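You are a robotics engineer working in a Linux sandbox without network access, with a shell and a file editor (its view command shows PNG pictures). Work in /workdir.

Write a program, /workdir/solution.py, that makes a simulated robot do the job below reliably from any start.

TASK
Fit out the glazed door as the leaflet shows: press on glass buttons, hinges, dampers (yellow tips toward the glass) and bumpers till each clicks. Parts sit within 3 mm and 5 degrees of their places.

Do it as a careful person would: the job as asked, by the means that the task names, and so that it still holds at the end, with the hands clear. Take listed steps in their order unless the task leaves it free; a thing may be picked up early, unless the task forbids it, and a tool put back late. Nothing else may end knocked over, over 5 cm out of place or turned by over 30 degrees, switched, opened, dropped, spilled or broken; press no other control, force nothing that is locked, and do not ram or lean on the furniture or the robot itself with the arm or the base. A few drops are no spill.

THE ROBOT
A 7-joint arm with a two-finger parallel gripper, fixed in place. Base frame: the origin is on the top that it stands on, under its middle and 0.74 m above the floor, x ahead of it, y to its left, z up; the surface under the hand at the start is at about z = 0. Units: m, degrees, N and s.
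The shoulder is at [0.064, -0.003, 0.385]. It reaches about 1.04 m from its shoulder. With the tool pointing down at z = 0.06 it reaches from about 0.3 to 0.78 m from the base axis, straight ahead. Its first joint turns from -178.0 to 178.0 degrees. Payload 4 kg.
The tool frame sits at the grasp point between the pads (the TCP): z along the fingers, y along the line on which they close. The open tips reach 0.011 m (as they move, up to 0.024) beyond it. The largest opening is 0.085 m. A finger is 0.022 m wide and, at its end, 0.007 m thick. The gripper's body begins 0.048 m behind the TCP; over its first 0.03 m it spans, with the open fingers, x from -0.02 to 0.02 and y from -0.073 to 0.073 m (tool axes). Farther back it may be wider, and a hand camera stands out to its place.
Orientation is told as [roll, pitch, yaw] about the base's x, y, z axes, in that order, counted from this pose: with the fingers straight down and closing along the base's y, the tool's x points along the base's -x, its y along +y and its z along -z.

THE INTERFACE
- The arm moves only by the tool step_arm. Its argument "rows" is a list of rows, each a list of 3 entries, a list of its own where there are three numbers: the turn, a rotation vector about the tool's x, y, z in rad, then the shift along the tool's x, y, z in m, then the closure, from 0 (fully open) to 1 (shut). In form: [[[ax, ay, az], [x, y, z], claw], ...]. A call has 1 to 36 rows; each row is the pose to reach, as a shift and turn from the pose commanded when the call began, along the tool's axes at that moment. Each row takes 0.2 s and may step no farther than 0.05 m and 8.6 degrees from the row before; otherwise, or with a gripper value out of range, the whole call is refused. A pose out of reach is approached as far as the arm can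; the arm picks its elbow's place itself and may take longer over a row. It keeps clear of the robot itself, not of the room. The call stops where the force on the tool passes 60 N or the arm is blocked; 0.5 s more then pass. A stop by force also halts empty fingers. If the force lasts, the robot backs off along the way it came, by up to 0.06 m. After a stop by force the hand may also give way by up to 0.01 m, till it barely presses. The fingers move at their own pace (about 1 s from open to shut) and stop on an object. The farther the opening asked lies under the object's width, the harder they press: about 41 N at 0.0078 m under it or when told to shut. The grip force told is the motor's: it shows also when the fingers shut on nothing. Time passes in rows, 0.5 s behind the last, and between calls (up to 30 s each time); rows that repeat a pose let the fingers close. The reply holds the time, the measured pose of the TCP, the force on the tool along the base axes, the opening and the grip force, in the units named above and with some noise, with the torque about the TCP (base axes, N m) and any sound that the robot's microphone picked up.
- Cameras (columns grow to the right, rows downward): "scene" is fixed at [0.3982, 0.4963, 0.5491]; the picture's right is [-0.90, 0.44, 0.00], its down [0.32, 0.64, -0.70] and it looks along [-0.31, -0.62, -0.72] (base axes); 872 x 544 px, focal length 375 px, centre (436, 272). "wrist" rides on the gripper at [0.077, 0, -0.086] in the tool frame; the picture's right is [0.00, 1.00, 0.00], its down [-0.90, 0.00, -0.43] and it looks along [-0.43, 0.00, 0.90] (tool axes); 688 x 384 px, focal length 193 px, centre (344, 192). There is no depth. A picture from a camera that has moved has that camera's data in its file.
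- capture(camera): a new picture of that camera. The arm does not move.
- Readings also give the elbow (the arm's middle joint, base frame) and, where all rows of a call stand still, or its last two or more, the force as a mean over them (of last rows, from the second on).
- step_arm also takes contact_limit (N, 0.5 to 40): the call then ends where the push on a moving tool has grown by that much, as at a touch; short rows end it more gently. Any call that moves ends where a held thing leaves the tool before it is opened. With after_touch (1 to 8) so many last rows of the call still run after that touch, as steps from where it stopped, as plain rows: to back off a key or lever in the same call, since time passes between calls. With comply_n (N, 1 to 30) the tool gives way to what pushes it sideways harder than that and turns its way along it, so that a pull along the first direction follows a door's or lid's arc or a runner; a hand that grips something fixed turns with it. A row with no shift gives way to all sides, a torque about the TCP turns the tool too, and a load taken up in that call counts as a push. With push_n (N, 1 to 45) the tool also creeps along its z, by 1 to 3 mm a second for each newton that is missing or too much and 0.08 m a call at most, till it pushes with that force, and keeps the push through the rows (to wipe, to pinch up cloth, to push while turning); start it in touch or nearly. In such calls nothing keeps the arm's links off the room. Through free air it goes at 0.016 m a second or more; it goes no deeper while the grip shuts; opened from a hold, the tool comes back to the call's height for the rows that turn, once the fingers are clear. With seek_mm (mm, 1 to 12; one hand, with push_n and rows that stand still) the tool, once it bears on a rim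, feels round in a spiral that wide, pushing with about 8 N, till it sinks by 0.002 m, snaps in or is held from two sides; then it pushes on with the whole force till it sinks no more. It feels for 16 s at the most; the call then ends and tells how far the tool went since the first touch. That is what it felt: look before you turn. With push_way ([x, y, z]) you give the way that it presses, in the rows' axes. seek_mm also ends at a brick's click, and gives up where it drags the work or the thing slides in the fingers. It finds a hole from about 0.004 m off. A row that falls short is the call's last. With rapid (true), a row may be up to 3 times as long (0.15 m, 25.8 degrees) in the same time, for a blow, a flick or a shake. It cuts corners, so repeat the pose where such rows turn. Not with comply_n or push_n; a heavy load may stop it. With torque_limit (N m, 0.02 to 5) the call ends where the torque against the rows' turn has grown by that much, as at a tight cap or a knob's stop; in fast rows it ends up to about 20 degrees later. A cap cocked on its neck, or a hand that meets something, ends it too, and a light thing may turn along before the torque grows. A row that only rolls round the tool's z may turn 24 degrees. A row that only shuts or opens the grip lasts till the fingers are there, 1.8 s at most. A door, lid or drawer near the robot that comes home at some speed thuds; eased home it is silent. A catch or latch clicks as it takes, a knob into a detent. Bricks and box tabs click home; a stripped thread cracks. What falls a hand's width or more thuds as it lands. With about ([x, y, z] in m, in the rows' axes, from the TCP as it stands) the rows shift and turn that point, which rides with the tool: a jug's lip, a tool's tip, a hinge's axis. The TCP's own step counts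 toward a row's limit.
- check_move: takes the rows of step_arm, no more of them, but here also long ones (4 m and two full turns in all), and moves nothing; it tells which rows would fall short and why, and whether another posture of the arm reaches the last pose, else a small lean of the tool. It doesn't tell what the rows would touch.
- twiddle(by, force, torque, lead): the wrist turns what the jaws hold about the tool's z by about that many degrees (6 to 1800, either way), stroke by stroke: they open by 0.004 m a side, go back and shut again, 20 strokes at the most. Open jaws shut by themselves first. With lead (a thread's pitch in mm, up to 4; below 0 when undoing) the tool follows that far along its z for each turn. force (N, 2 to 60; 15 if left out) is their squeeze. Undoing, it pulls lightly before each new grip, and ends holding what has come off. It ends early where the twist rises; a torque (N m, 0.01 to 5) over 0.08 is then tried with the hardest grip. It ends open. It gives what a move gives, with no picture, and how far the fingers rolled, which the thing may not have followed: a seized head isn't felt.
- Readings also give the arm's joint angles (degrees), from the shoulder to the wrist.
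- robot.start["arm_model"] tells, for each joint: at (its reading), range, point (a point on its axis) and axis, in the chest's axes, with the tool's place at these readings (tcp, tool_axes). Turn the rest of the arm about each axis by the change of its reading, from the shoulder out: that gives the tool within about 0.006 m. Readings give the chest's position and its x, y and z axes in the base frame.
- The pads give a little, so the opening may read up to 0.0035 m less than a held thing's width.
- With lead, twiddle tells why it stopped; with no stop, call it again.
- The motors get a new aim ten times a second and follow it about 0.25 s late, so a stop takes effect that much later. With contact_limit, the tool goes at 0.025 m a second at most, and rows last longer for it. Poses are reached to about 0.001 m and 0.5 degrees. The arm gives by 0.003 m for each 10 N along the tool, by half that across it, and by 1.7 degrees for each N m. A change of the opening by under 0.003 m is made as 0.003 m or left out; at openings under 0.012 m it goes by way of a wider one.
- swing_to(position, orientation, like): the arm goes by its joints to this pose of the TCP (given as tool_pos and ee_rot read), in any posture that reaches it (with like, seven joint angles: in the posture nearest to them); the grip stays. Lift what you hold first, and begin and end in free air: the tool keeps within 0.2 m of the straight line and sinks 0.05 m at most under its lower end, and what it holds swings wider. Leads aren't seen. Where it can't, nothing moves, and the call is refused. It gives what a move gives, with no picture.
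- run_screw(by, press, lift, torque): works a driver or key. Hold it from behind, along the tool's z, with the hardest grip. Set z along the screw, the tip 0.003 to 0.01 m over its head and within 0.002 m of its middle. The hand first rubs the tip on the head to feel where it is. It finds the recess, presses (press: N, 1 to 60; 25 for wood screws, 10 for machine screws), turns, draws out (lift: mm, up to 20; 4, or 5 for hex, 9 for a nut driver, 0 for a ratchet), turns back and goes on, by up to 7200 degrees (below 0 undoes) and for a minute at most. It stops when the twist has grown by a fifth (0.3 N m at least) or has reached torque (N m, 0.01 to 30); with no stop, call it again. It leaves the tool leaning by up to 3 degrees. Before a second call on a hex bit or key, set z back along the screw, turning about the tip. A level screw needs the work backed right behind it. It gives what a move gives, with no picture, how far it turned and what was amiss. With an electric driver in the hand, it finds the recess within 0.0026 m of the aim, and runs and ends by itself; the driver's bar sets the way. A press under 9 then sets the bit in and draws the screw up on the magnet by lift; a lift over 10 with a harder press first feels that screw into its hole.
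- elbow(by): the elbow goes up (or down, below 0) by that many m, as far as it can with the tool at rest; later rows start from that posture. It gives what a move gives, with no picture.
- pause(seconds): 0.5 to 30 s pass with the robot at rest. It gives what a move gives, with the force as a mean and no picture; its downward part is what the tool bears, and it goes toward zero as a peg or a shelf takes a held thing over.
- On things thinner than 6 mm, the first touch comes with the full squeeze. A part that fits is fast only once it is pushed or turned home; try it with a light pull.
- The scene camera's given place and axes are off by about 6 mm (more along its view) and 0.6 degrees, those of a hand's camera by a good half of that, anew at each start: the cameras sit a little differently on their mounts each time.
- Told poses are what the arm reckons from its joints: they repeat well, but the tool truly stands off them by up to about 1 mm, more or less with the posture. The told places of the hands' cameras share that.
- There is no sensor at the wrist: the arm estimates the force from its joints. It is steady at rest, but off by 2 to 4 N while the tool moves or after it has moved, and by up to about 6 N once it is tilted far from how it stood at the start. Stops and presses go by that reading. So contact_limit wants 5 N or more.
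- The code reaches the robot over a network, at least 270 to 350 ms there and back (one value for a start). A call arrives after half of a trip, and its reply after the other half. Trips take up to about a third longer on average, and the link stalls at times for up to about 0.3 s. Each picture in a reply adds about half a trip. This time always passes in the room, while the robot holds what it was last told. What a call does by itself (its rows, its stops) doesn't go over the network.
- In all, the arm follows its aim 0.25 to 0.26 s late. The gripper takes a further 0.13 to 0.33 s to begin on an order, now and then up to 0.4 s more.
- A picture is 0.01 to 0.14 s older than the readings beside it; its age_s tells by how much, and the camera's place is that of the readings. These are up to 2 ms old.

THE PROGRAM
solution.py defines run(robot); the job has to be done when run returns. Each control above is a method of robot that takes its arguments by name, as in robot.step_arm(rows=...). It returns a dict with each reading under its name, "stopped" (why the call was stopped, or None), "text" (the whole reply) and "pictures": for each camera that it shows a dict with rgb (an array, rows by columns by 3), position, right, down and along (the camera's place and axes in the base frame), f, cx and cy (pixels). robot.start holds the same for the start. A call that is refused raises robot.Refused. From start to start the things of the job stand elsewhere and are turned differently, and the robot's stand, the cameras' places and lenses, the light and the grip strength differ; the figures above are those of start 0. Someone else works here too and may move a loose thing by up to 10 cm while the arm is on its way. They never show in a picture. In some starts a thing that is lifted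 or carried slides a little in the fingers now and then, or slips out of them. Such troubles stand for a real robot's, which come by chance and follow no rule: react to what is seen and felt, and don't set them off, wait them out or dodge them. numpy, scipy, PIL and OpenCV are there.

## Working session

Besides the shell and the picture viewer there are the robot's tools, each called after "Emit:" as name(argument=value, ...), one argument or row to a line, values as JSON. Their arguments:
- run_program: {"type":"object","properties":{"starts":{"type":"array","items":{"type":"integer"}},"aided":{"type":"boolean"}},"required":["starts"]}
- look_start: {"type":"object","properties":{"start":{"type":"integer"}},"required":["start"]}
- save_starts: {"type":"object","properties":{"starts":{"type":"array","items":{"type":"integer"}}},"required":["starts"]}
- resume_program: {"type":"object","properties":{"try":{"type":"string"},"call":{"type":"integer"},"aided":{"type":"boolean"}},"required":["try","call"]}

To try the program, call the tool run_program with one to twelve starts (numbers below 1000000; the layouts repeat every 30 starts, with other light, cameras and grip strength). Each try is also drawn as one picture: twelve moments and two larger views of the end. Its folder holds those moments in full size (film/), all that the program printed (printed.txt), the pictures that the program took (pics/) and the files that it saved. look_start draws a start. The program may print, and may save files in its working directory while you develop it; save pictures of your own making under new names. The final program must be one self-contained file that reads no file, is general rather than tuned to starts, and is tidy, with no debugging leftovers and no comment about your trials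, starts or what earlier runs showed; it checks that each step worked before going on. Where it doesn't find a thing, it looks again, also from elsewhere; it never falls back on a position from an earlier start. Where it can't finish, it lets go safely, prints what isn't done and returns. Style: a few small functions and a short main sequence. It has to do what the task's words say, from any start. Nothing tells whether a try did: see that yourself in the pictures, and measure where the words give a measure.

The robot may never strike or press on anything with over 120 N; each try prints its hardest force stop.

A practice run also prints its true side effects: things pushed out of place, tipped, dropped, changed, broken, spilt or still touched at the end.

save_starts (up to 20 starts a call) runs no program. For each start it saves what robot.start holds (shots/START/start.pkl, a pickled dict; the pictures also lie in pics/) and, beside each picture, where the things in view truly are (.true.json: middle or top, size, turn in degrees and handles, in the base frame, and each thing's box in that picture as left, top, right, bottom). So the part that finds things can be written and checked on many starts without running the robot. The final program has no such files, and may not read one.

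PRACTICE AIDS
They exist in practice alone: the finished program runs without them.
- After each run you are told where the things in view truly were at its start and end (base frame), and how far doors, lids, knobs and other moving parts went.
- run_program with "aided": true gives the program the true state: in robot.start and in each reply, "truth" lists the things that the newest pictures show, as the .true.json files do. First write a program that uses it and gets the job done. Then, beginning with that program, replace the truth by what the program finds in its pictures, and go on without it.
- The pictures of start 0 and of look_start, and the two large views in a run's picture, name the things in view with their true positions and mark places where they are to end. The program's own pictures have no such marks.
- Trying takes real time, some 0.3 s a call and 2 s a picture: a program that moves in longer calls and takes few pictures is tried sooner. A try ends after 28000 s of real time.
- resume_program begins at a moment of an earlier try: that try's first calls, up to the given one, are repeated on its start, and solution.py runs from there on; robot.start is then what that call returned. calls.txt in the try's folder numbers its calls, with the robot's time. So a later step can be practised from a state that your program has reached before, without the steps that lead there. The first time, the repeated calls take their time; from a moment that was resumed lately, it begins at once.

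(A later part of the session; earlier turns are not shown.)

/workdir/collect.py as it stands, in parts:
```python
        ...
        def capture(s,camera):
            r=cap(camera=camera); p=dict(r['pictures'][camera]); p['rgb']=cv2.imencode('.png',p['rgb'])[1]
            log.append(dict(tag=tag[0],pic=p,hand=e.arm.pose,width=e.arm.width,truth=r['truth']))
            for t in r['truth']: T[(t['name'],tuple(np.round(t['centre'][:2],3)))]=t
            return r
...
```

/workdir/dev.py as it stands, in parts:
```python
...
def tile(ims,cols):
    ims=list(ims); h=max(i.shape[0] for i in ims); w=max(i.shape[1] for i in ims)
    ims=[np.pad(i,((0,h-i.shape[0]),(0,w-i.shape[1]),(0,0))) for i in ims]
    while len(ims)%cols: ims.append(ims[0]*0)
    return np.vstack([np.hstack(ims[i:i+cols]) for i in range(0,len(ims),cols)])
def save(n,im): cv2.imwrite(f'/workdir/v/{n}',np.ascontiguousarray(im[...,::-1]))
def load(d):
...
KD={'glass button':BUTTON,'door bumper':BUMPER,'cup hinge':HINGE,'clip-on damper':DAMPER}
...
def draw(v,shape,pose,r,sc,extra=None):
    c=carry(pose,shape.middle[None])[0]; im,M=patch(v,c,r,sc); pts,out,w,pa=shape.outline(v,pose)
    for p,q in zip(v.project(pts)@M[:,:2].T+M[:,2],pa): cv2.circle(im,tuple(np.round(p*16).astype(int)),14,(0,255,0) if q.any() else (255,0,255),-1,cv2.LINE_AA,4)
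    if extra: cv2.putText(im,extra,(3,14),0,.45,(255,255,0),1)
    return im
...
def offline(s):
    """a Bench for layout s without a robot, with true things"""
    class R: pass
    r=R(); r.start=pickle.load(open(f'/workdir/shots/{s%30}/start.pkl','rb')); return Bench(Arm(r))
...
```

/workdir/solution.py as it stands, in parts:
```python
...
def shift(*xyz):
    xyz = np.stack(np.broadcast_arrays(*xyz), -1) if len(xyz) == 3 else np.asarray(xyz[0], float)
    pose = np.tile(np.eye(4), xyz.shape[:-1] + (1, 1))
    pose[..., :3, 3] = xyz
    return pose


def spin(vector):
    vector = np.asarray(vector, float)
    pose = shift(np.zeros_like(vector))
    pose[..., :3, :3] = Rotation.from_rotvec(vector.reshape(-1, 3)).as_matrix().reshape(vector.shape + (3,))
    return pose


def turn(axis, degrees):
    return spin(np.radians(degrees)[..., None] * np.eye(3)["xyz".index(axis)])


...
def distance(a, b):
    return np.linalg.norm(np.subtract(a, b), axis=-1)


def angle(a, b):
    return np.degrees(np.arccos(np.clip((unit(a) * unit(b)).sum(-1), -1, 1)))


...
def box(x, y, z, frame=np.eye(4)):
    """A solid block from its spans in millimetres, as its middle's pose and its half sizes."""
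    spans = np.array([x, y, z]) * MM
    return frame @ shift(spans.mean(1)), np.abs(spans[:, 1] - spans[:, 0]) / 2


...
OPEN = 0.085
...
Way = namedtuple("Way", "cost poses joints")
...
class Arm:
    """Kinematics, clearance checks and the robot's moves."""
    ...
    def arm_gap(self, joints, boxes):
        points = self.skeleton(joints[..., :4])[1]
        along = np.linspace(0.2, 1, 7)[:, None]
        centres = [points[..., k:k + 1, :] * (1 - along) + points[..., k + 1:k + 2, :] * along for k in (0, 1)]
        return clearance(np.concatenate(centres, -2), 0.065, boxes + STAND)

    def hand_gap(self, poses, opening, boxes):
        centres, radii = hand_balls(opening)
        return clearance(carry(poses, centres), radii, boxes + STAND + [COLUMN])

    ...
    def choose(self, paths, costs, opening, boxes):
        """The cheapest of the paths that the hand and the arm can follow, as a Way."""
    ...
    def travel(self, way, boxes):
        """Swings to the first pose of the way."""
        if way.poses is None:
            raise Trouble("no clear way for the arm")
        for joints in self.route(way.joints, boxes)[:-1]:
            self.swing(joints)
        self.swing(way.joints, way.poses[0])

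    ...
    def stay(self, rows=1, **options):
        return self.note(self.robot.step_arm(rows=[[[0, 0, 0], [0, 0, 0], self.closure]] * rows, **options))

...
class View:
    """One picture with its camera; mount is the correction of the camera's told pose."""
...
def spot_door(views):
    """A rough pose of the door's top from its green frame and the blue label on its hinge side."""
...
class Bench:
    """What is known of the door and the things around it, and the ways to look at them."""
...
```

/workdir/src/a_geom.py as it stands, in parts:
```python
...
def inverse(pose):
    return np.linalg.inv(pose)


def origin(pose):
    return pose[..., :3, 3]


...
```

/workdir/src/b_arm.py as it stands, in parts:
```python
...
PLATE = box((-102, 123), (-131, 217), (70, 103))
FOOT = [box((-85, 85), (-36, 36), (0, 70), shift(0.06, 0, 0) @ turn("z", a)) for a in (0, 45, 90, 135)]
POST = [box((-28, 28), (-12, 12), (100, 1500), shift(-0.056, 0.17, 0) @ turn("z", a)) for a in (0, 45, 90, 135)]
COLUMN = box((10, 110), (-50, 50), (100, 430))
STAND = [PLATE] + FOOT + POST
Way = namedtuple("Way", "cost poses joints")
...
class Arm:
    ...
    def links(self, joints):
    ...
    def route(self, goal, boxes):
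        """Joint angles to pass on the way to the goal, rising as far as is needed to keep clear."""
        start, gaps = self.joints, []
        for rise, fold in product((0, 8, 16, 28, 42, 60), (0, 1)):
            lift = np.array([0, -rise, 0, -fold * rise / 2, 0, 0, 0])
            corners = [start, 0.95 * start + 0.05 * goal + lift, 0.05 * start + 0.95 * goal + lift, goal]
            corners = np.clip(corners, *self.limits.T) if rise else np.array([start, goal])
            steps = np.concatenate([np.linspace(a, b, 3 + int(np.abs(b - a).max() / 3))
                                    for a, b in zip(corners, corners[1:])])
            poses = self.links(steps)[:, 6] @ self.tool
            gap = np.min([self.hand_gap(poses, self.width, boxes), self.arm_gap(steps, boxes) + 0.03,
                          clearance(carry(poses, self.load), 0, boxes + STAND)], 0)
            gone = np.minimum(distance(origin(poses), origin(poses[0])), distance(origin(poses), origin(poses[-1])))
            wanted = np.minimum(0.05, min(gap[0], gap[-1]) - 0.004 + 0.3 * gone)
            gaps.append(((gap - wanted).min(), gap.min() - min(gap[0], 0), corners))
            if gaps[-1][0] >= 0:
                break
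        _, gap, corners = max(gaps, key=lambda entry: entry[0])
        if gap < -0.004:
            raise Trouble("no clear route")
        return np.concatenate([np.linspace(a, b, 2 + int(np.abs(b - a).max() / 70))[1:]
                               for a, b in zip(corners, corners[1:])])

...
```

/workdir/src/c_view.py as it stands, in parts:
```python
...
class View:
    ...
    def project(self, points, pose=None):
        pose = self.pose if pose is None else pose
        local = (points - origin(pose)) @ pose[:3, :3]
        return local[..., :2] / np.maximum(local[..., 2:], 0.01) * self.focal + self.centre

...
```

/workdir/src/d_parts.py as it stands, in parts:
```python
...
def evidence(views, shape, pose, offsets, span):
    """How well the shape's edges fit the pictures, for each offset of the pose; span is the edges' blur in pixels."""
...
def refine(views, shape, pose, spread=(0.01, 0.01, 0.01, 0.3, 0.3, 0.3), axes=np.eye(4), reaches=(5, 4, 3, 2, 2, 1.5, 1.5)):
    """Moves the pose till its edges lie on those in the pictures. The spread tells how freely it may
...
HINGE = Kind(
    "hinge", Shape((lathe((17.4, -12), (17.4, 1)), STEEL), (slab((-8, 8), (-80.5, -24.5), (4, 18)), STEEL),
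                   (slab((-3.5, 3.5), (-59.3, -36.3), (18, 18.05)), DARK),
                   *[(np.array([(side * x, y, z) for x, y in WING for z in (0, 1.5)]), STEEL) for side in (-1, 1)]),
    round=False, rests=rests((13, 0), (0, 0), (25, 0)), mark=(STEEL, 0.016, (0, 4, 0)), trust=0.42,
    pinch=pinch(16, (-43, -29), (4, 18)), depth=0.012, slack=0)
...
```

Emit:
run_program(
  starts=[9,0],
)

```text
start 9: the program ran to its end; ended at 375 s after 134 calls; force stops 0; side effects: none; picture: runs/014_start9/film.png
truly, at the start (base frame, m): glass button middle [0.421, -0.363, 0.01], turned 74.0 degrees; glass button middle [0.387, -0.575, 0.01], turned 79.0 degrees; glass button middle [0.072, -0.408, 0.01], turned -74.0 degrees; glass button middle [0.476, -0.49, 0.01], turned 14.0 degrees; cup hinge middle [0.148, 0.344, 0.013], turned 64.0 degrees; cup hinge middle [0.34, 0.245, 0.019], turned 86.0 degrees; clip-on damper middle [0.524, 0.2, 0.01], turned -8.0 degrees; clip-on damper middle [0.434, 0.185, 0.01], turned 149.0 degrees; door bumper middle [0.323, -0.354, 0.007], turned -118.0 degrees; door bumper middle [0.164, -0.491, 0.007], turned -174.0 degrees; peg block middle [0.285, -0.425, 0.009], turned -90.0 degrees; glazed door middle [0.36, -0.1, 0.025], turned -90.0 degrees
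truly, at the end (base frame, m): glass button middle [0.421, -0.363, 0.01], turned 74.0 degrees; glass button middle [0.387, -0.575, 0.01], turned 79.0 degrees; glass button middle [0.072, -0.408, 0.01], turned -74.0 degrees; glass button middle [0.476, -0.49, 0.01], turned 14.0 degrees; cup hinge middle [0.148, 0.344, 0.013], turned 64.0 degrees; cup hinge middle [0.34, 0.245, 0.019], turned 86.0 degrees; clip-on damper middle [0.524, 0.2, 0.01], turned -8.0 degrees; clip-on damper middle [0.434, 0.185, 0.01], turned 149.0 degrees; door bumper middle [0.323, -0.354, 0.007], turned -118.0 degrees; hinge board middle [0.283, 0.26, 0.012], turned -99.0 degrees
134 0 []

start 0: the program ran to its end; ended at 401 s after 162 calls; force stops 0; side effects: none; picture: runs/014_start0/film.png
truly, at the start (base frame, m): glass button middle [0.722, -0.228, 0.01], turned 151.0 degrees; glass button middle [0.725, -0.152, 0.01], turned -65.0 degrees; glass button middle [0.366, -0.253, 0.01], turned -82.0 degrees; glass button middle [0.58, -0.316, 0.01], turned -107.0 degrees; cup hinge middle [0.049, 0.295, 0.023], turned -45.0 degrees; cup hinge middle [0.003, 0.39, 0.011], turned 122.0 degrees; clip-on damper middle [0.283, 0.34, 0.01], turned -165.0 degrees; clip-on damper middle [0.172, 0.251, 0.017], turned 45.0 degrees; door bumper middle [0.643, -0.039, 0.007], turned 105.0 degrees; door bumper middle [0.729, 0.017, 0.007], turned 161.0 degrees; leaflet middle [0.546, 0.374, 0.133], turned -41.0 degrees; hinge board middle [0.106, 0.297, 0.012], turned -45.0 degrees; glazed door middle [0.396, 0.113, 0.025], turned -45.0 degrees
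truly, at the end (base frame, m): glass button middle [0.722, -0.228, 0.01], turned 151.0 degrees; glass button middle [0.725, -0.152, 0.01], turned -65.0 degrees; cup hinge middle [0.049, 0.295, 0.023], turned -45.0 degrees; cup hinge middle [0.003, 0.39, 0.011], turned 122.0 degrees; clip-on damper middle [0.283, 0.34, 0.01], turned -165.0 degrees; clip-on damper middle [0.172, 0.251, 0.017], turned 45.0 degrees; door bumper middle [0.643, -0.039, 0.007], turned 105.0 degrees; door bumper middle [0.729, 0.017, 0.007], turned 161.0 degrees; glazed door middle [0.396, 0.113, 0.025], turned -45.0 degrees; peg block middle [0.573, -0.17, 0.009], turned -45.0 degrees; hinge board middle [0.106, 0.297, 0.012], turned -45.0 degrees; leaflet middle [0.546, 0.374, 0.133], turned -41.0 degrees
166 16 ['a swing was refused:', 'a swing was refused:', 'a swing was refused:', 'a swing was refused:']
```

```bash
cd /workdir; cat > t.py <<'E'
from dev import *
np.set_printoptions(precision=0)
arm=offline(0).arm; print(arm.limits.T)
L=pickle.load(open('runs/014_start0/log.pkl','rb'))
for i,e in enumerate(L):
    if 'why' in e: print(i,e['a'],e['goal'],origin(arm.links(e['goal'])[6]@arm.tool)*1e3,e['why'][:30])
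    if 'trouble' in e: print('trouble')
L+=pickle.load(open('runs/014_start9/log.pkl','rb'))
G=np.array([e['got'] for e in L if 'got' in e]); print(G.min(0),G.max(0)); d=np.array([np.abs(e['got']-e['goal']).max() for e in L if 'got' in e]); print(np.percentile(d,[50,90,99,100]))
for e in L:
    if 'got' in e and np.abs(e['got']-e['goal']).max()>8: print(e['a'],e['goal'],e['got'])
E
python t.py
```

```text
[[-175. -126. -175.    2. -175. -117. -175.]
 [ 175.  126.  175.  145.  175.  117.  175.]]
35 [  83.   75.   30.   99.   37.   51. -140.] [  83.   14.   29.   96.   36.   53. -134.] [479. 337. 443.] it found no way there; nothing
37 [  84.   45.   31.   98.   36.   52. -136.] [  83.   14.   29.   96.   36.   53. -134.] [479. 337. 443.] it found no way there; nothing
39 [  84.   30.   31.   97.   35.   52. -135.] [  83.   14.   29.   96.   36.   53. -134.] [479. 337. 443.] it found no way there; nothing
41 [  84.   22.   31.   96.   35.   53. -134.] [  83.   14.   29.   96.   36.   53. -134.] [479. 337. 443.] it found no way there; nothing
trouble
52 [ 24.   2.  -2. 108.  -1.  17. -22.] [ 79.  12.   0.  84.  13.  22. -47.] [223. 676. 613.] it found no way there; nothing
54 [ 49.   7.  -4.  96.   7.  20. -35.] [ 79.  12.   0.  84.  13.  22. -47.] [223. 676. 613.] it found no way there; nothing
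56 [ 63.  10.  -2.  90.  11.  21. -42.] [ 79.  12.   0.  84.  13.  22. -47.] [223. 676. 613.] it found no way there; nothing
58 [ 69.  11.  -4.  87.  14.  22. -46.] [ 79.  12.   0.  84.  13.  22. -47.] [223. 676. 613.] it found no way there; nothing
trouble
83 [27. 13. -1. 64. 49. 69. 74.] [ 85.  18.   0.  65.  67.  78. 119.] [406. 497. 708.] it found no way there; nothing
85 [55. 15. -2. 64. 58. 74. 96.] [ 85.  18.   0.  65.  67.  78. 119.] [406. 497. 708.] it found no way there; nothing
87 [ 69.  16.  -2.  64.  63.  76. 108.] [ 85.  18.   0.  65.  67.  78. 119.] [406. 497. 708.] it found no way there; nothing
89 [ 76.  17.  -2.  65.  65.  77. 113.] [ 85.  18.   0.  65.  67.  78. 119.] [406. 497. 708.] it found no way there; nothing
trouble
155 [ 94.  66.  -4.  74.   4.  85. 143.] [ 86.   7.  -4.  76.   3.  75. 137.] [ 79. 485. 527.] it found no way there; nothing
157 [ 90.  37.  -4.  75.   4.  80. 140.] [ 86.   7.  -4.  76.   3.  75. 137.] [ 79. 485. 527.] it found no way there; nothing
158 [ 90.  37.  -4.  75.   4.  80. 140.] [ 88.  22.  -4.  76.   4.  78. 139.] [ 66. 496. 401.] it found no way there; nothing
160 [ 89.  29.  -4.  76.   4.  79. 139.] [ 88.  22.  -4.  76.   4.  78. 139.] [ 66. 496. 401.] it found no way there; nothing
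trouble
[-146.  -18.  -32.   13.  -90.  -92. -155.] [ 94.  92.  31. 139.  85. 104. 154.]
[1. 3. 5. 7.]
```

```bash
cd /workdir; ls runs/014_start0/film | head -20; python -c "
import cv2
im=cv2.imread('runs/014_start0/film.png'); print(im.shape); cv2.imwrite('v/a.png',im[:im.shape[0]//2])"
```

```text
00_0s.png
01_22s.png
02_50s.png
03_75s.png
04_94s.png
05_122s.png
06_148s.png
07_194s.png
08_231s.png
09_275s.png
10_341s.png
11_401s.png
(1000, 1280, 3)
```

View /workdir/v/a.png

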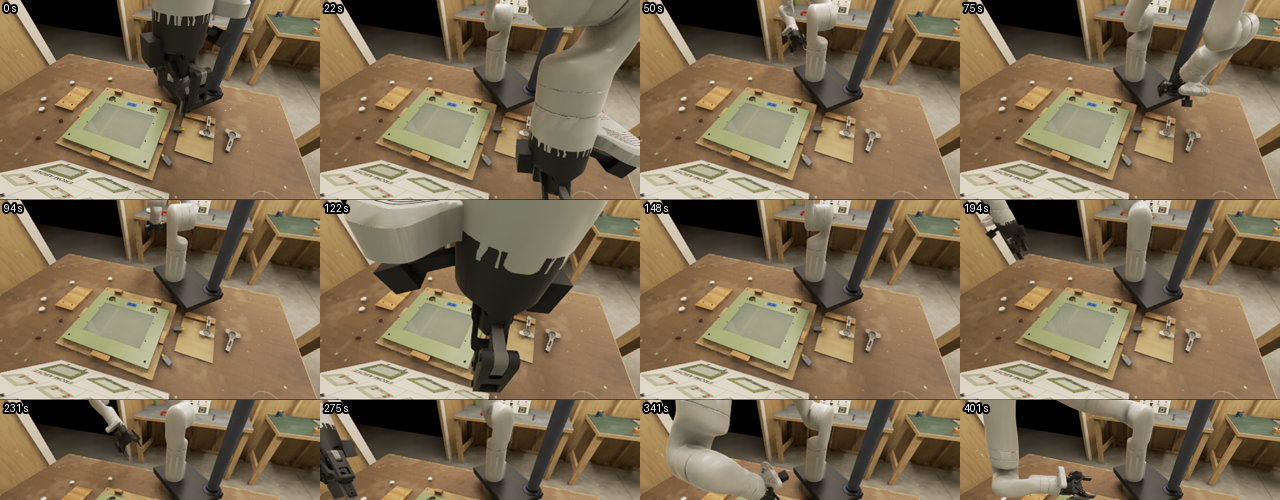

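```bash
cd /workdir; cat > probe.py <<'E'

import pickle
def run(robot):
    arm=Arm(robot); b=Bench(arm); out=[]
    start=robot.start['pictures']; b.door=spot_door([View(start["scene"]), View(start["wrist"], hand=arm.pose)])[1]
    boxes=b.boxes()+[box((-1500,1500),(-1500,1500),(0,45))]
    T=np.array([-.04,.17,.8])
    for eye in ((.3,.17,.8),(.12,.5,.75),(-.03,-.25,.8),(.25,.35,.6),(.2,.0,1.0)):
        R=spin(Rotation.random(6000,random_state=1).as_rotvec()); H=shift(eye)@R@shift(-.077,0,.11)
        cost=angle(H[:,:3,:3]@np.array([-.1,0,1]),T-eye)/5; cost[cost>4]=np.inf
        try: arm.travel(arm.choose(H[:,None],cost,OPEN,boxes),boxes)
        except Trouble as e: print(e); continue
        arm.stay(2); out.append(robot.capture(camera='wrist')['pictures']['wrist'])
    pickle.dump(out,open('log.pkl','wb'))
E
cat src/*.py probe.py > solution.py
```

```text
(no output)
```

Emit:
run_program(
  starts=[0],
  aided=true,
)

```text
start 0: the program ran to its end; ended at 0 s after 0 calls; force stops 0; side effects: none; picture: runs/015_start0/film.png
truly, at the start (base frame, m): glass button middle [0.722, -0.228, 0.01], turned 151.0 degrees; glass button middle [0.725, -0.152, 0.01], turned -65.0 degrees; glass button middle [0.366, -0.253, 0.01], turned -82.0 degrees; glass button middle [0.58, -0.316, 0.01], turned -107.0 degrees; cup hinge middle [0.049, 0.295, 0.023], turned -45.0 degrees; cup hinge middle [0.003, 0.39, 0.011], turned 122.0 degrees; clip-on damper middle [0.283, 0.34, 0.01], turned -165.0 degrees; clip-on damper middle [0.172, 0.251, 0.017], turned 45.0 degrees; door bumper middle [0.643, -0.039, 0.007], turned 105.0 degrees; door bumper middle [0.729, 0.017, 0.007], turned 161.0 degrees; leaflet middle [0.546, 0.374, 0.133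], turned -41.0 degrees; hinge board middle [0.106, 0.297, 0.012], turned -45.0 degrees; glazed door middle [0.396, 0.113, 0.025], turned -45.0 degrees
truly, at the end (base frame, m): glass button middle [0.722, -0.228, 0.01], turned 151.0 degrees; glass button middle [0.725, -0.152, 0.01], turned -65.0 degrees; glass button middle [0.366, -0.253, 0.01], turned -82.0 degrees; glass button middle [0.58, -0.316, 0.01], turned -107.0 degrees; cup hinge middle [0.049, 0.295, 0.023], turned -45.0 degrees; cup hinge middle [0.003, 0.39, 0.011], turned 122.0 degrees; clip-on damper middle [0.283, 0.34, 0.01], turned -165.0 degrees; clip-on damper middle [0.172, 0.251, 0.017], turned 45.0 degrees; door bumper middle [0.643, -0.039, 0.007], turned 105.0 degrees; door bumper middle [0.729, 0.017, 0.007], turned 161.0 degrees; leaflet middle [0.546, 0.374, 0.133], turned -41.0 degrees; hinge board middle [0.106, 0.297, 0.012], turned -45.0 degrees; glazed door middle [0.396, 0.113, 0.025], turned -45.0 degrees
no clear way for the arm
no clear way for the arm
no clear way for the arm
no clear way for the arm
no clear way for the arm
```

```bash
cd /workdir; cat > t.py <<'E'
from dev import *
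ims=[]
for p in pickle.load(open('runs/015_start0/log.pkl','rb')):
    v=View(p); im=v.rgb.copy()
    for z in np.arange(.5,1.11,.1):
        u=tuple(int(x) for x in v.project(np.array([-.056,.17,z]))); cv2.circle(im,u,2,(255,0,0),-1); cv2.putText(im,f'{z:.1f}',u,0,.4,(255,0,0))
    ims.append(im); print(origin(v.pose))
save('a.png',tile(ims,2))
E
python t.py
```

```text
Traceback (most recent call last):
  File "/workdir/t.py", line 8, in <module>
    save('a.png',tile(ims,2))
                 ~~~~^^^^^^^
  File "/workdir/dev.py", line 11, in tile
    ims=list(ims); h=max(i.shape[0] for i in ims); w=max(i.shape[1] for i in ims)
                     ~~~^^^^^^^^^^^^^^^^^^^^^^^^^
ValueError: max() iterable argument is empty
```

View /workdir/v/a.png

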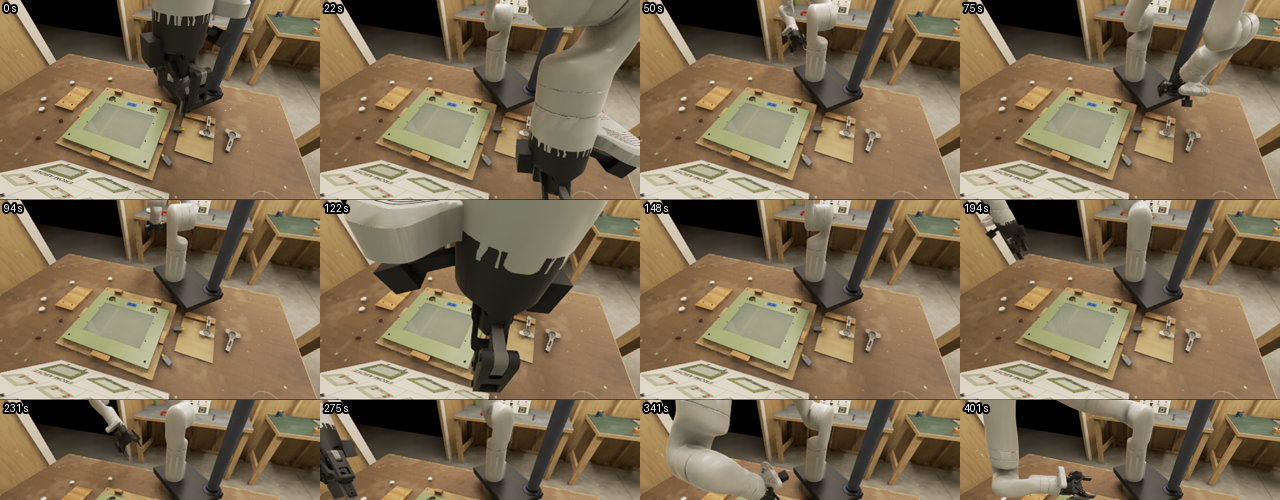

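```bash
cd /workdir; cat > probe.py <<'E'

import pickle
def run(robot):
    arm=Arm(robot); b=Bench(arm); out=[]
    start=robot.start['pictures']; b.door=spot_door([View(start["scene"]), View(start["wrist"], hand=arm.pose)])[1]
    boxes=b.boxes()+[box((-1500,1500),(-1500,1500),(0,45))]
    T=np.array([-.04,.17,.8]); rng=np.random.default_rng(0)
    Q=rng.uniform((-120,-50,-40,20,-120,-100,-150),(40,30,40,120,120,100,150),(20000,7)); H=arm.links(Q)[:,6]@arm.tool
    eye=origin(H@shift(.077,0,-.11)); off=angle(H[:,:3,:3]@np.array([0,0,1]),T-eye)
    for want in ((.3,.17,.8),(.15,.5,.75),(-.03,-.25,.8),(.2,.0,1.1)):
        ok=np.flatnonzero((off<30)&(distance(eye,T)>.3)); ok=ok[(arm.hand_gap(H[ok],OPEN,boxes)>.1)&(arm.arm_gap(Q[ok],boxes)>.05)]
        k=ok[np.argmin(distance(eye[ok],want))]
        try: arm.travel(Way(0,H[k][None],Q[k]),boxes)
        except Trouble as e: print(e); continue
        arm.stay(2); out.append(robot.capture(camera='wrist')['pictures']['wrist'])
    pickle.dump(out,open('log.pkl','wb'))
E
cat src/*.py probe.py > solution.py; sed -i 's/015_/016_/' t.py
```

```text
(no output)
```

Emit:
run_program(
  starts=[0],
  aided=true,
)

```text
start 0: the program crashed; ended at 0 s after 0 calls; force stops 0; side effects: none; picture: runs/016_start0/film.png
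truly, at the start (base frame, m): glass button middle [0.722, -0.228, 0.01], turned 151.0 degrees; glass button middle [0.725, -0.152, 0.01], turned -65.0 degrees; glass button middle [0.366, -0.253, 0.01], turned -82.0 degrees; glass button middle [0.58, -0.316, 0.01], turned -107.0 degrees; cup hinge middle [0.049, 0.295, 0.023], turned -45.0 degrees; cup hinge middle [0.003, 0.39, 0.011], turned 122.0 degrees; clip-on damper middle [0.283, 0.34, 0.01], turned -165.0 degrees; clip-on damper middle [0.172, 0.251, 0.017], turned 45.0 degrees; door bumper middle [0.643, -0.039, 0.007], turned 105.0 degrees; door bumper middle [0.729, 0.017, 0.007], turned 161.0 degrees; leaflet middle [0.546, 0.374, 0.133], turned -41.0 degrees; hinge board middle [0.106, 0.297, 0.012], turned -45.0 degrees; glazed door middle [0.396, 0.113, 0.025], turned -45.0 degrees
truly, at the end (base frame, m): glass button middle [0.722, -0.228, 0.01], turned 151.0 degrees; glass button middle [0.725, -0.152, 0.01], turned -65.0 degrees; glass button middle [0.366, -0.253, 0.01], turned -82.0 degrees; glass button middle [0.58, -0.316, 0.01], turned -107.0 degrees; cup hinge middle [0.049, 0.295, 0.023], turned -45.0 degrees; cup hinge middle [0.003, 0.39, 0.011], turned 122.0 degrees; clip-on damper middle [0.283, 0.34, 0.01], turned -165.0 degrees; clip-on damper middle [0.172, 0.251, 0.017], turned 45.0 degrees; door bumper middle [0.643, -0.039, 0.007], turned 105.0 degrees; door bumper middle [0.729, 0.017, 0.007], turned 161.0 degrees; leaflet middle [0.546, 0.374, 0.133], turned -41.0 degrees; hinge board middle [0.106, 0.297, 0.012], turned -45.0 degrees; glazed door middle [0.396, 0.113, 0.025], turned -45.0 degrees
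Traceback (most recent call last):
  File "solution.py", line 933, in run
    k=ok[np.argmin(distance(eye[ok],want))]
         ~~~~~~~~~^^^^^^^^^^^^^^^^^^^^^^^^
ValueError: attempt to get argmin of an empty sequence
```

```bash
cd /workdir; python t.py
```

```text
Traceback (most recent call last):
  File "/workdir/t.py", line 3, in <module>
    for p in pickle.load(open('runs/016_start0/log.pkl','rb')):
                         ~~~~^^^^^^^^^^^^^^^^^^^^^^^^^^^^^^^^
FileNotFoundError: [Errno 2] No such file or directory: 'runs/016_start0/log.pkl'
```

View /workdir/v/a.png

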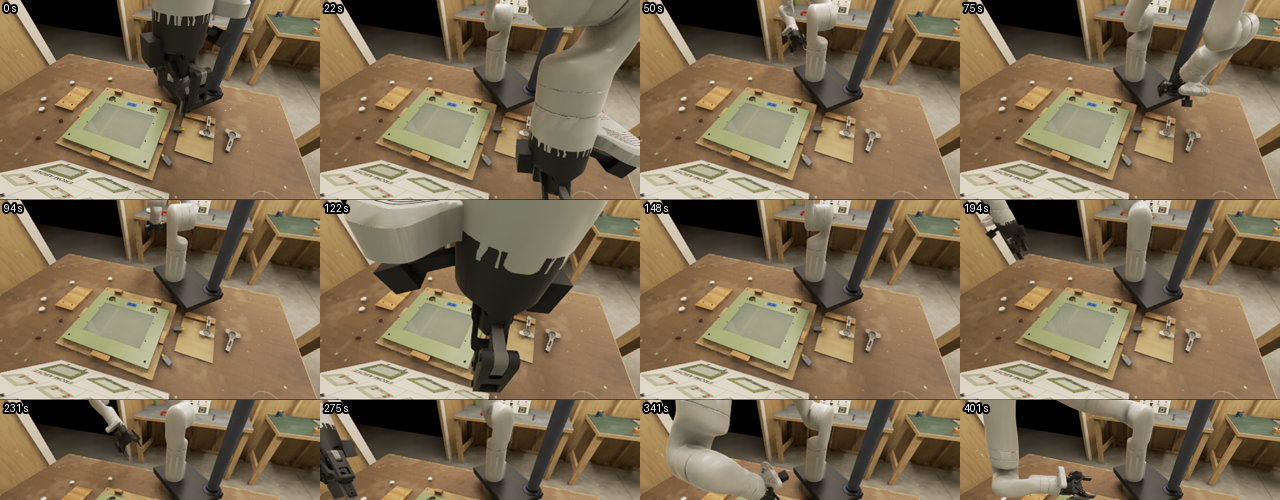

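```bash
cd /workdir; cat > t2.py <<'E'
from dev import *
b=offline(0); arm=b.arm; b.door=shift(.396,.113,.034)@turn('z',-45); boxes=b.boxes()
T=np.array([-.04,.17,.8]); rng=np.random.default_rng(0)
Q=rng.uniform((-150,-60,-90,20,-150,-108,-160),(45,70,90,138,150,108,160),(200000,7)); H=arm.links(Q)[:,6]@arm.tool
eye=origin(H@shift(.077,0,-.11)); d=((T-eye)[:,None]@H[:,:3,:3])[:,0]; x=d[:,1]/(d@[-.43,0,.9]); y=(d@[-.9,0,-.43])/(d@[-.43,0,.9])
ok=np.flatnonzero((d@[-.43,0,.9]>.05)&(np.abs(x)<1.2)&(y<0)&(y>-.7)&(distance(eye,T)>.22)); print(len(ok))
ok=ok[(arm.hand_gap(H[ok],OPEN,boxes)>.07)&(arm.arm_gap(Q[ok],boxes)>.05)]; print(len(ok))
out=[]
for want in ((.3,.2,.8),(.15,.5,.75),(-.03,-.25,.8),(.2,.0,1.1)):
    k=ok[np.argmin(distance(eye[ok],want))]; print(eye[k],Q[k].round()); out.append(Q[k].round().tolist())
s=open('probe.py').read(); a=s.index('    T=np'); c=s.index('        except')
s=s[:a]+f"    for q in np.array({out}):\n        try: arm.travel(Way(0,(arm.links(q)[6]@arm.tool)[None],q),boxes)\n"+s[c:]
open('probe.py','w').write(s)
E
python t2.py; cat src/*.py probe.py > solution.py; sed -i 's/016_/017_/' t.py
```

```text
142
107
[0.326 0.229 0.743] [-32.  39. -74.  90. -51.  97.  84.]
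[0.169 0.415 0.692] [ 30.  49. -49.  89. -73. 106. 116.]
[-0.024 -0.196  0.732] [ -52.   43.   83.  111. -106. -107.   16.]
[0.159 0.128 0.934] [-131.  -57.  -37.   77.   58.   94.  -93.]
```

Emit:
run_program(
  starts=[0],
  aided=true,
)

```text
start 0: the program ran to its end; ended at 72 s after 29 calls; force stops 0; side effects: none; picture: runs/017_start0/film.png
truly, at the start (base frame, m): glass button middle [0.722, -0.228, 0.01], turned 151.0 degrees; glass button middle [0.725, -0.152, 0.01], turned -65.0 degrees; glass button middle [0.366, -0.253, 0.01], turned -82.0 degrees; glass button middle [0.58, -0.316, 0.01], turned -107.0 degrees; cup hinge middle [0.049, 0.295, 0.023], turned -45.0 degrees; cup hinge middle [0.003, 0.39, 0.011], turned 122.0 degrees; clip-on damper middle [0.283, 0.34, 0.01], turned -165.0 degrees; clip-on damper middle [0.172, 0.251, 0.017], turned 45.0 degrees; door bumper middle [0.643, -0.039, 0.007], turned 105.0 degrees; door bumper middle [0.729, 0.017, 0.007], turned 161.0 degrees; leaflet middle [0.546, 0.374, 0.133], turned -41.0 degrees; hinge board middle [0.106, 0.297, 0.012], turned -45.0 degrees; glazed door middle [0.396, 0.113, 0.025], turned -45.0 degrees
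truly, at the end (base frame, m): glass button middle [0.722, -0.228, 0.01], turned 151.0 degrees; glass button middle [0.725, -0.152, 0.01], turned -65.0 degrees; glass button middle [0.366, -0.253, 0.01], turned -82.0 degrees; glass button middle [0.58, -0.316, 0.01], turned -107.0 degrees; cup hinge middle [0.049, 0.295, 0.023], turned -45.0 degrees; cup hinge middle [0.003, 0.39, 0.011], turned 122.0 degrees; clip-on damper middle [0.283, 0.34, 0.01], turned -165.0 degrees; clip-on damper middle [0.172, 0.251, 0.017], turned 45.0 degrees; door bumper middle [0.643, -0.039, 0.007], turned 105.0 degrees; door bumper middle [0.729, 0.017, 0.007], turned 161.0 degrees
```

```bash
cd /workdir; python t.py
```

```text
[0.325 0.231 0.739]
[0.172 0.417 0.689]
[-0.022 -0.2    0.731]
[0.164 0.126 0.931]
```

View /workdir/v/a.png

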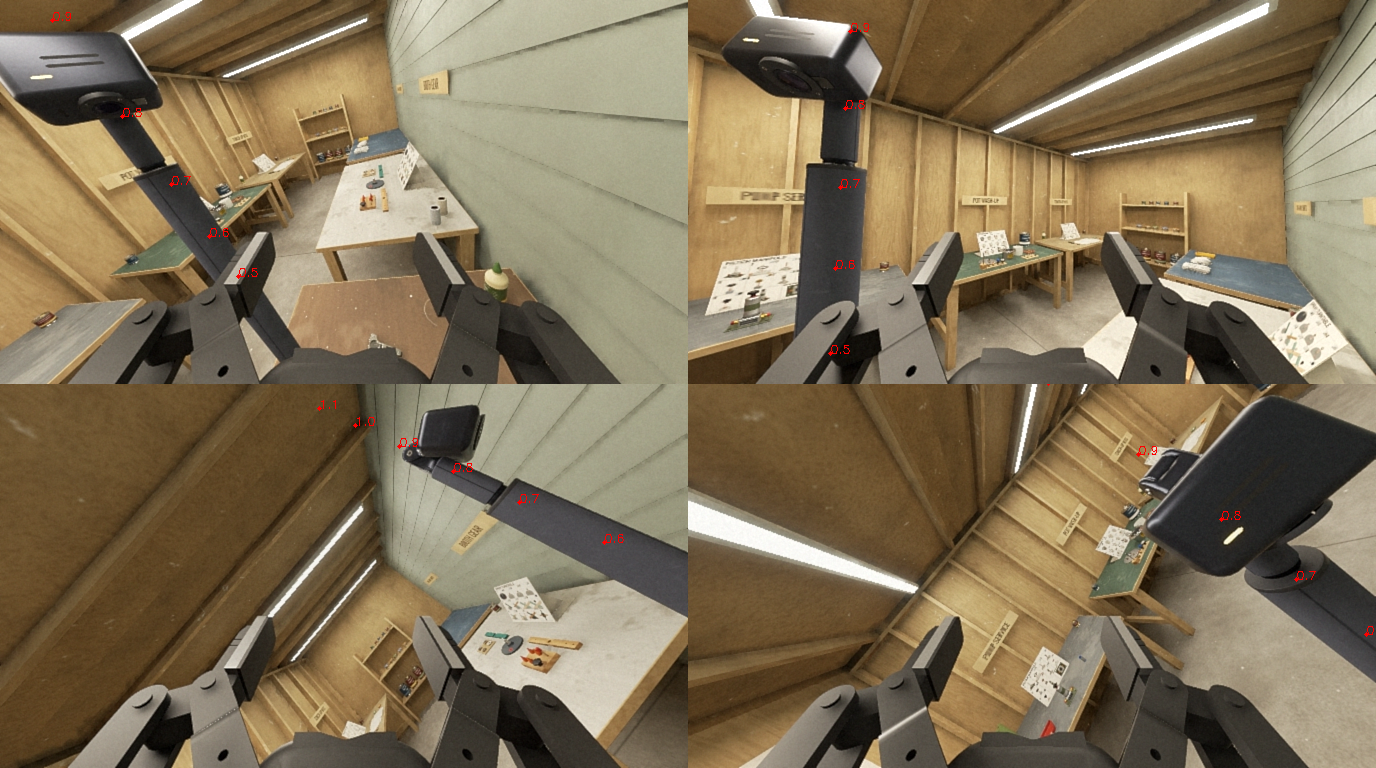

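```bash
cd /workdir; python - <<'E'
p='/workdir/src/b_arm.py'; s=open(p).read()
s=s.replace("(100, 1500), shift(-0.056","(100, 880), shift(-0.056")
s=s.replace("STAND = [PLATE] + FOOT + POST","HEAD = box((-85, 38), (105, 235), (785, 890))\nSTAND = [PLATE, HEAD] + FOOT + POST")
s=s.replace('''        for rise, fold in product((0, 8, 16, 28, 42, 60), (0, 1)):
            lift = np.array([0, -rise, 0, -fold * rise / 2, 0, 0, 0])
''','''        for rise, (shoulder, elbow) in product((0, 8, 16, 28, 42, 60), ((1, 0), (1, 0.5), (0.4, 0.8), (0, 1))):
            lift = -rise * np.array([0, shoulder, 0, elbow, 0, 0, 0])
''').replace("self.arm_gap(steps, boxes) + 0.03,","3 * self.arm_gap(steps, boxes),")
open(p,'w').write(s)
E
cat > t.py <<'E'
from dev import *
D=pickle.load(open('runs/013_start9/data.pkl','rb')); K={k.name:k for k in KD.values()}
def V(p,*a): p=dict(p); p['rgb']=cv2.imdecode(p['rgb'],1); return View(p,*a)
ims=[]
for s in D['shots']:
    if s['tag'] in('lifted','high','sought') and s['width']>.005:
        v=V(s['wrist'],D['mount'],s['hand'],s['width']); k=K[s['kind']]; P=s['hand']@s['held']
        Q=refine([v],k.shape,P,(.002,1e-5,.002,1e-5,.06,1e-5),s['hand']); d=inverse(s['hand'])@Q@shift(k.shape.middle); e=s['held']@shift(k.shape.middle)
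        v.rgb=(255*(v.rgb/255.*(.6+.4*v.free[...,None]))**.7).astype(np.uint8); r=90 if k is HINGE else 45
        ims.append(draw(v,k.shape,P,r,140/r,f"{s['tag']} {evidence([v],k.shape,P,np.zeros((1,3)),1.2)[0]:.2f} {evidence([v],k.shape,Q,np.zeros((1,3)),1.2)[0]:.2f} {((origin(d)-origin(e))*1e3).round(1)[[0,2]]} {angle(d[:3,2],e[:3,2]):.0f}"))
save('a.png',tile(ims,5))
E
python t.py
```

```text
(no output)
```

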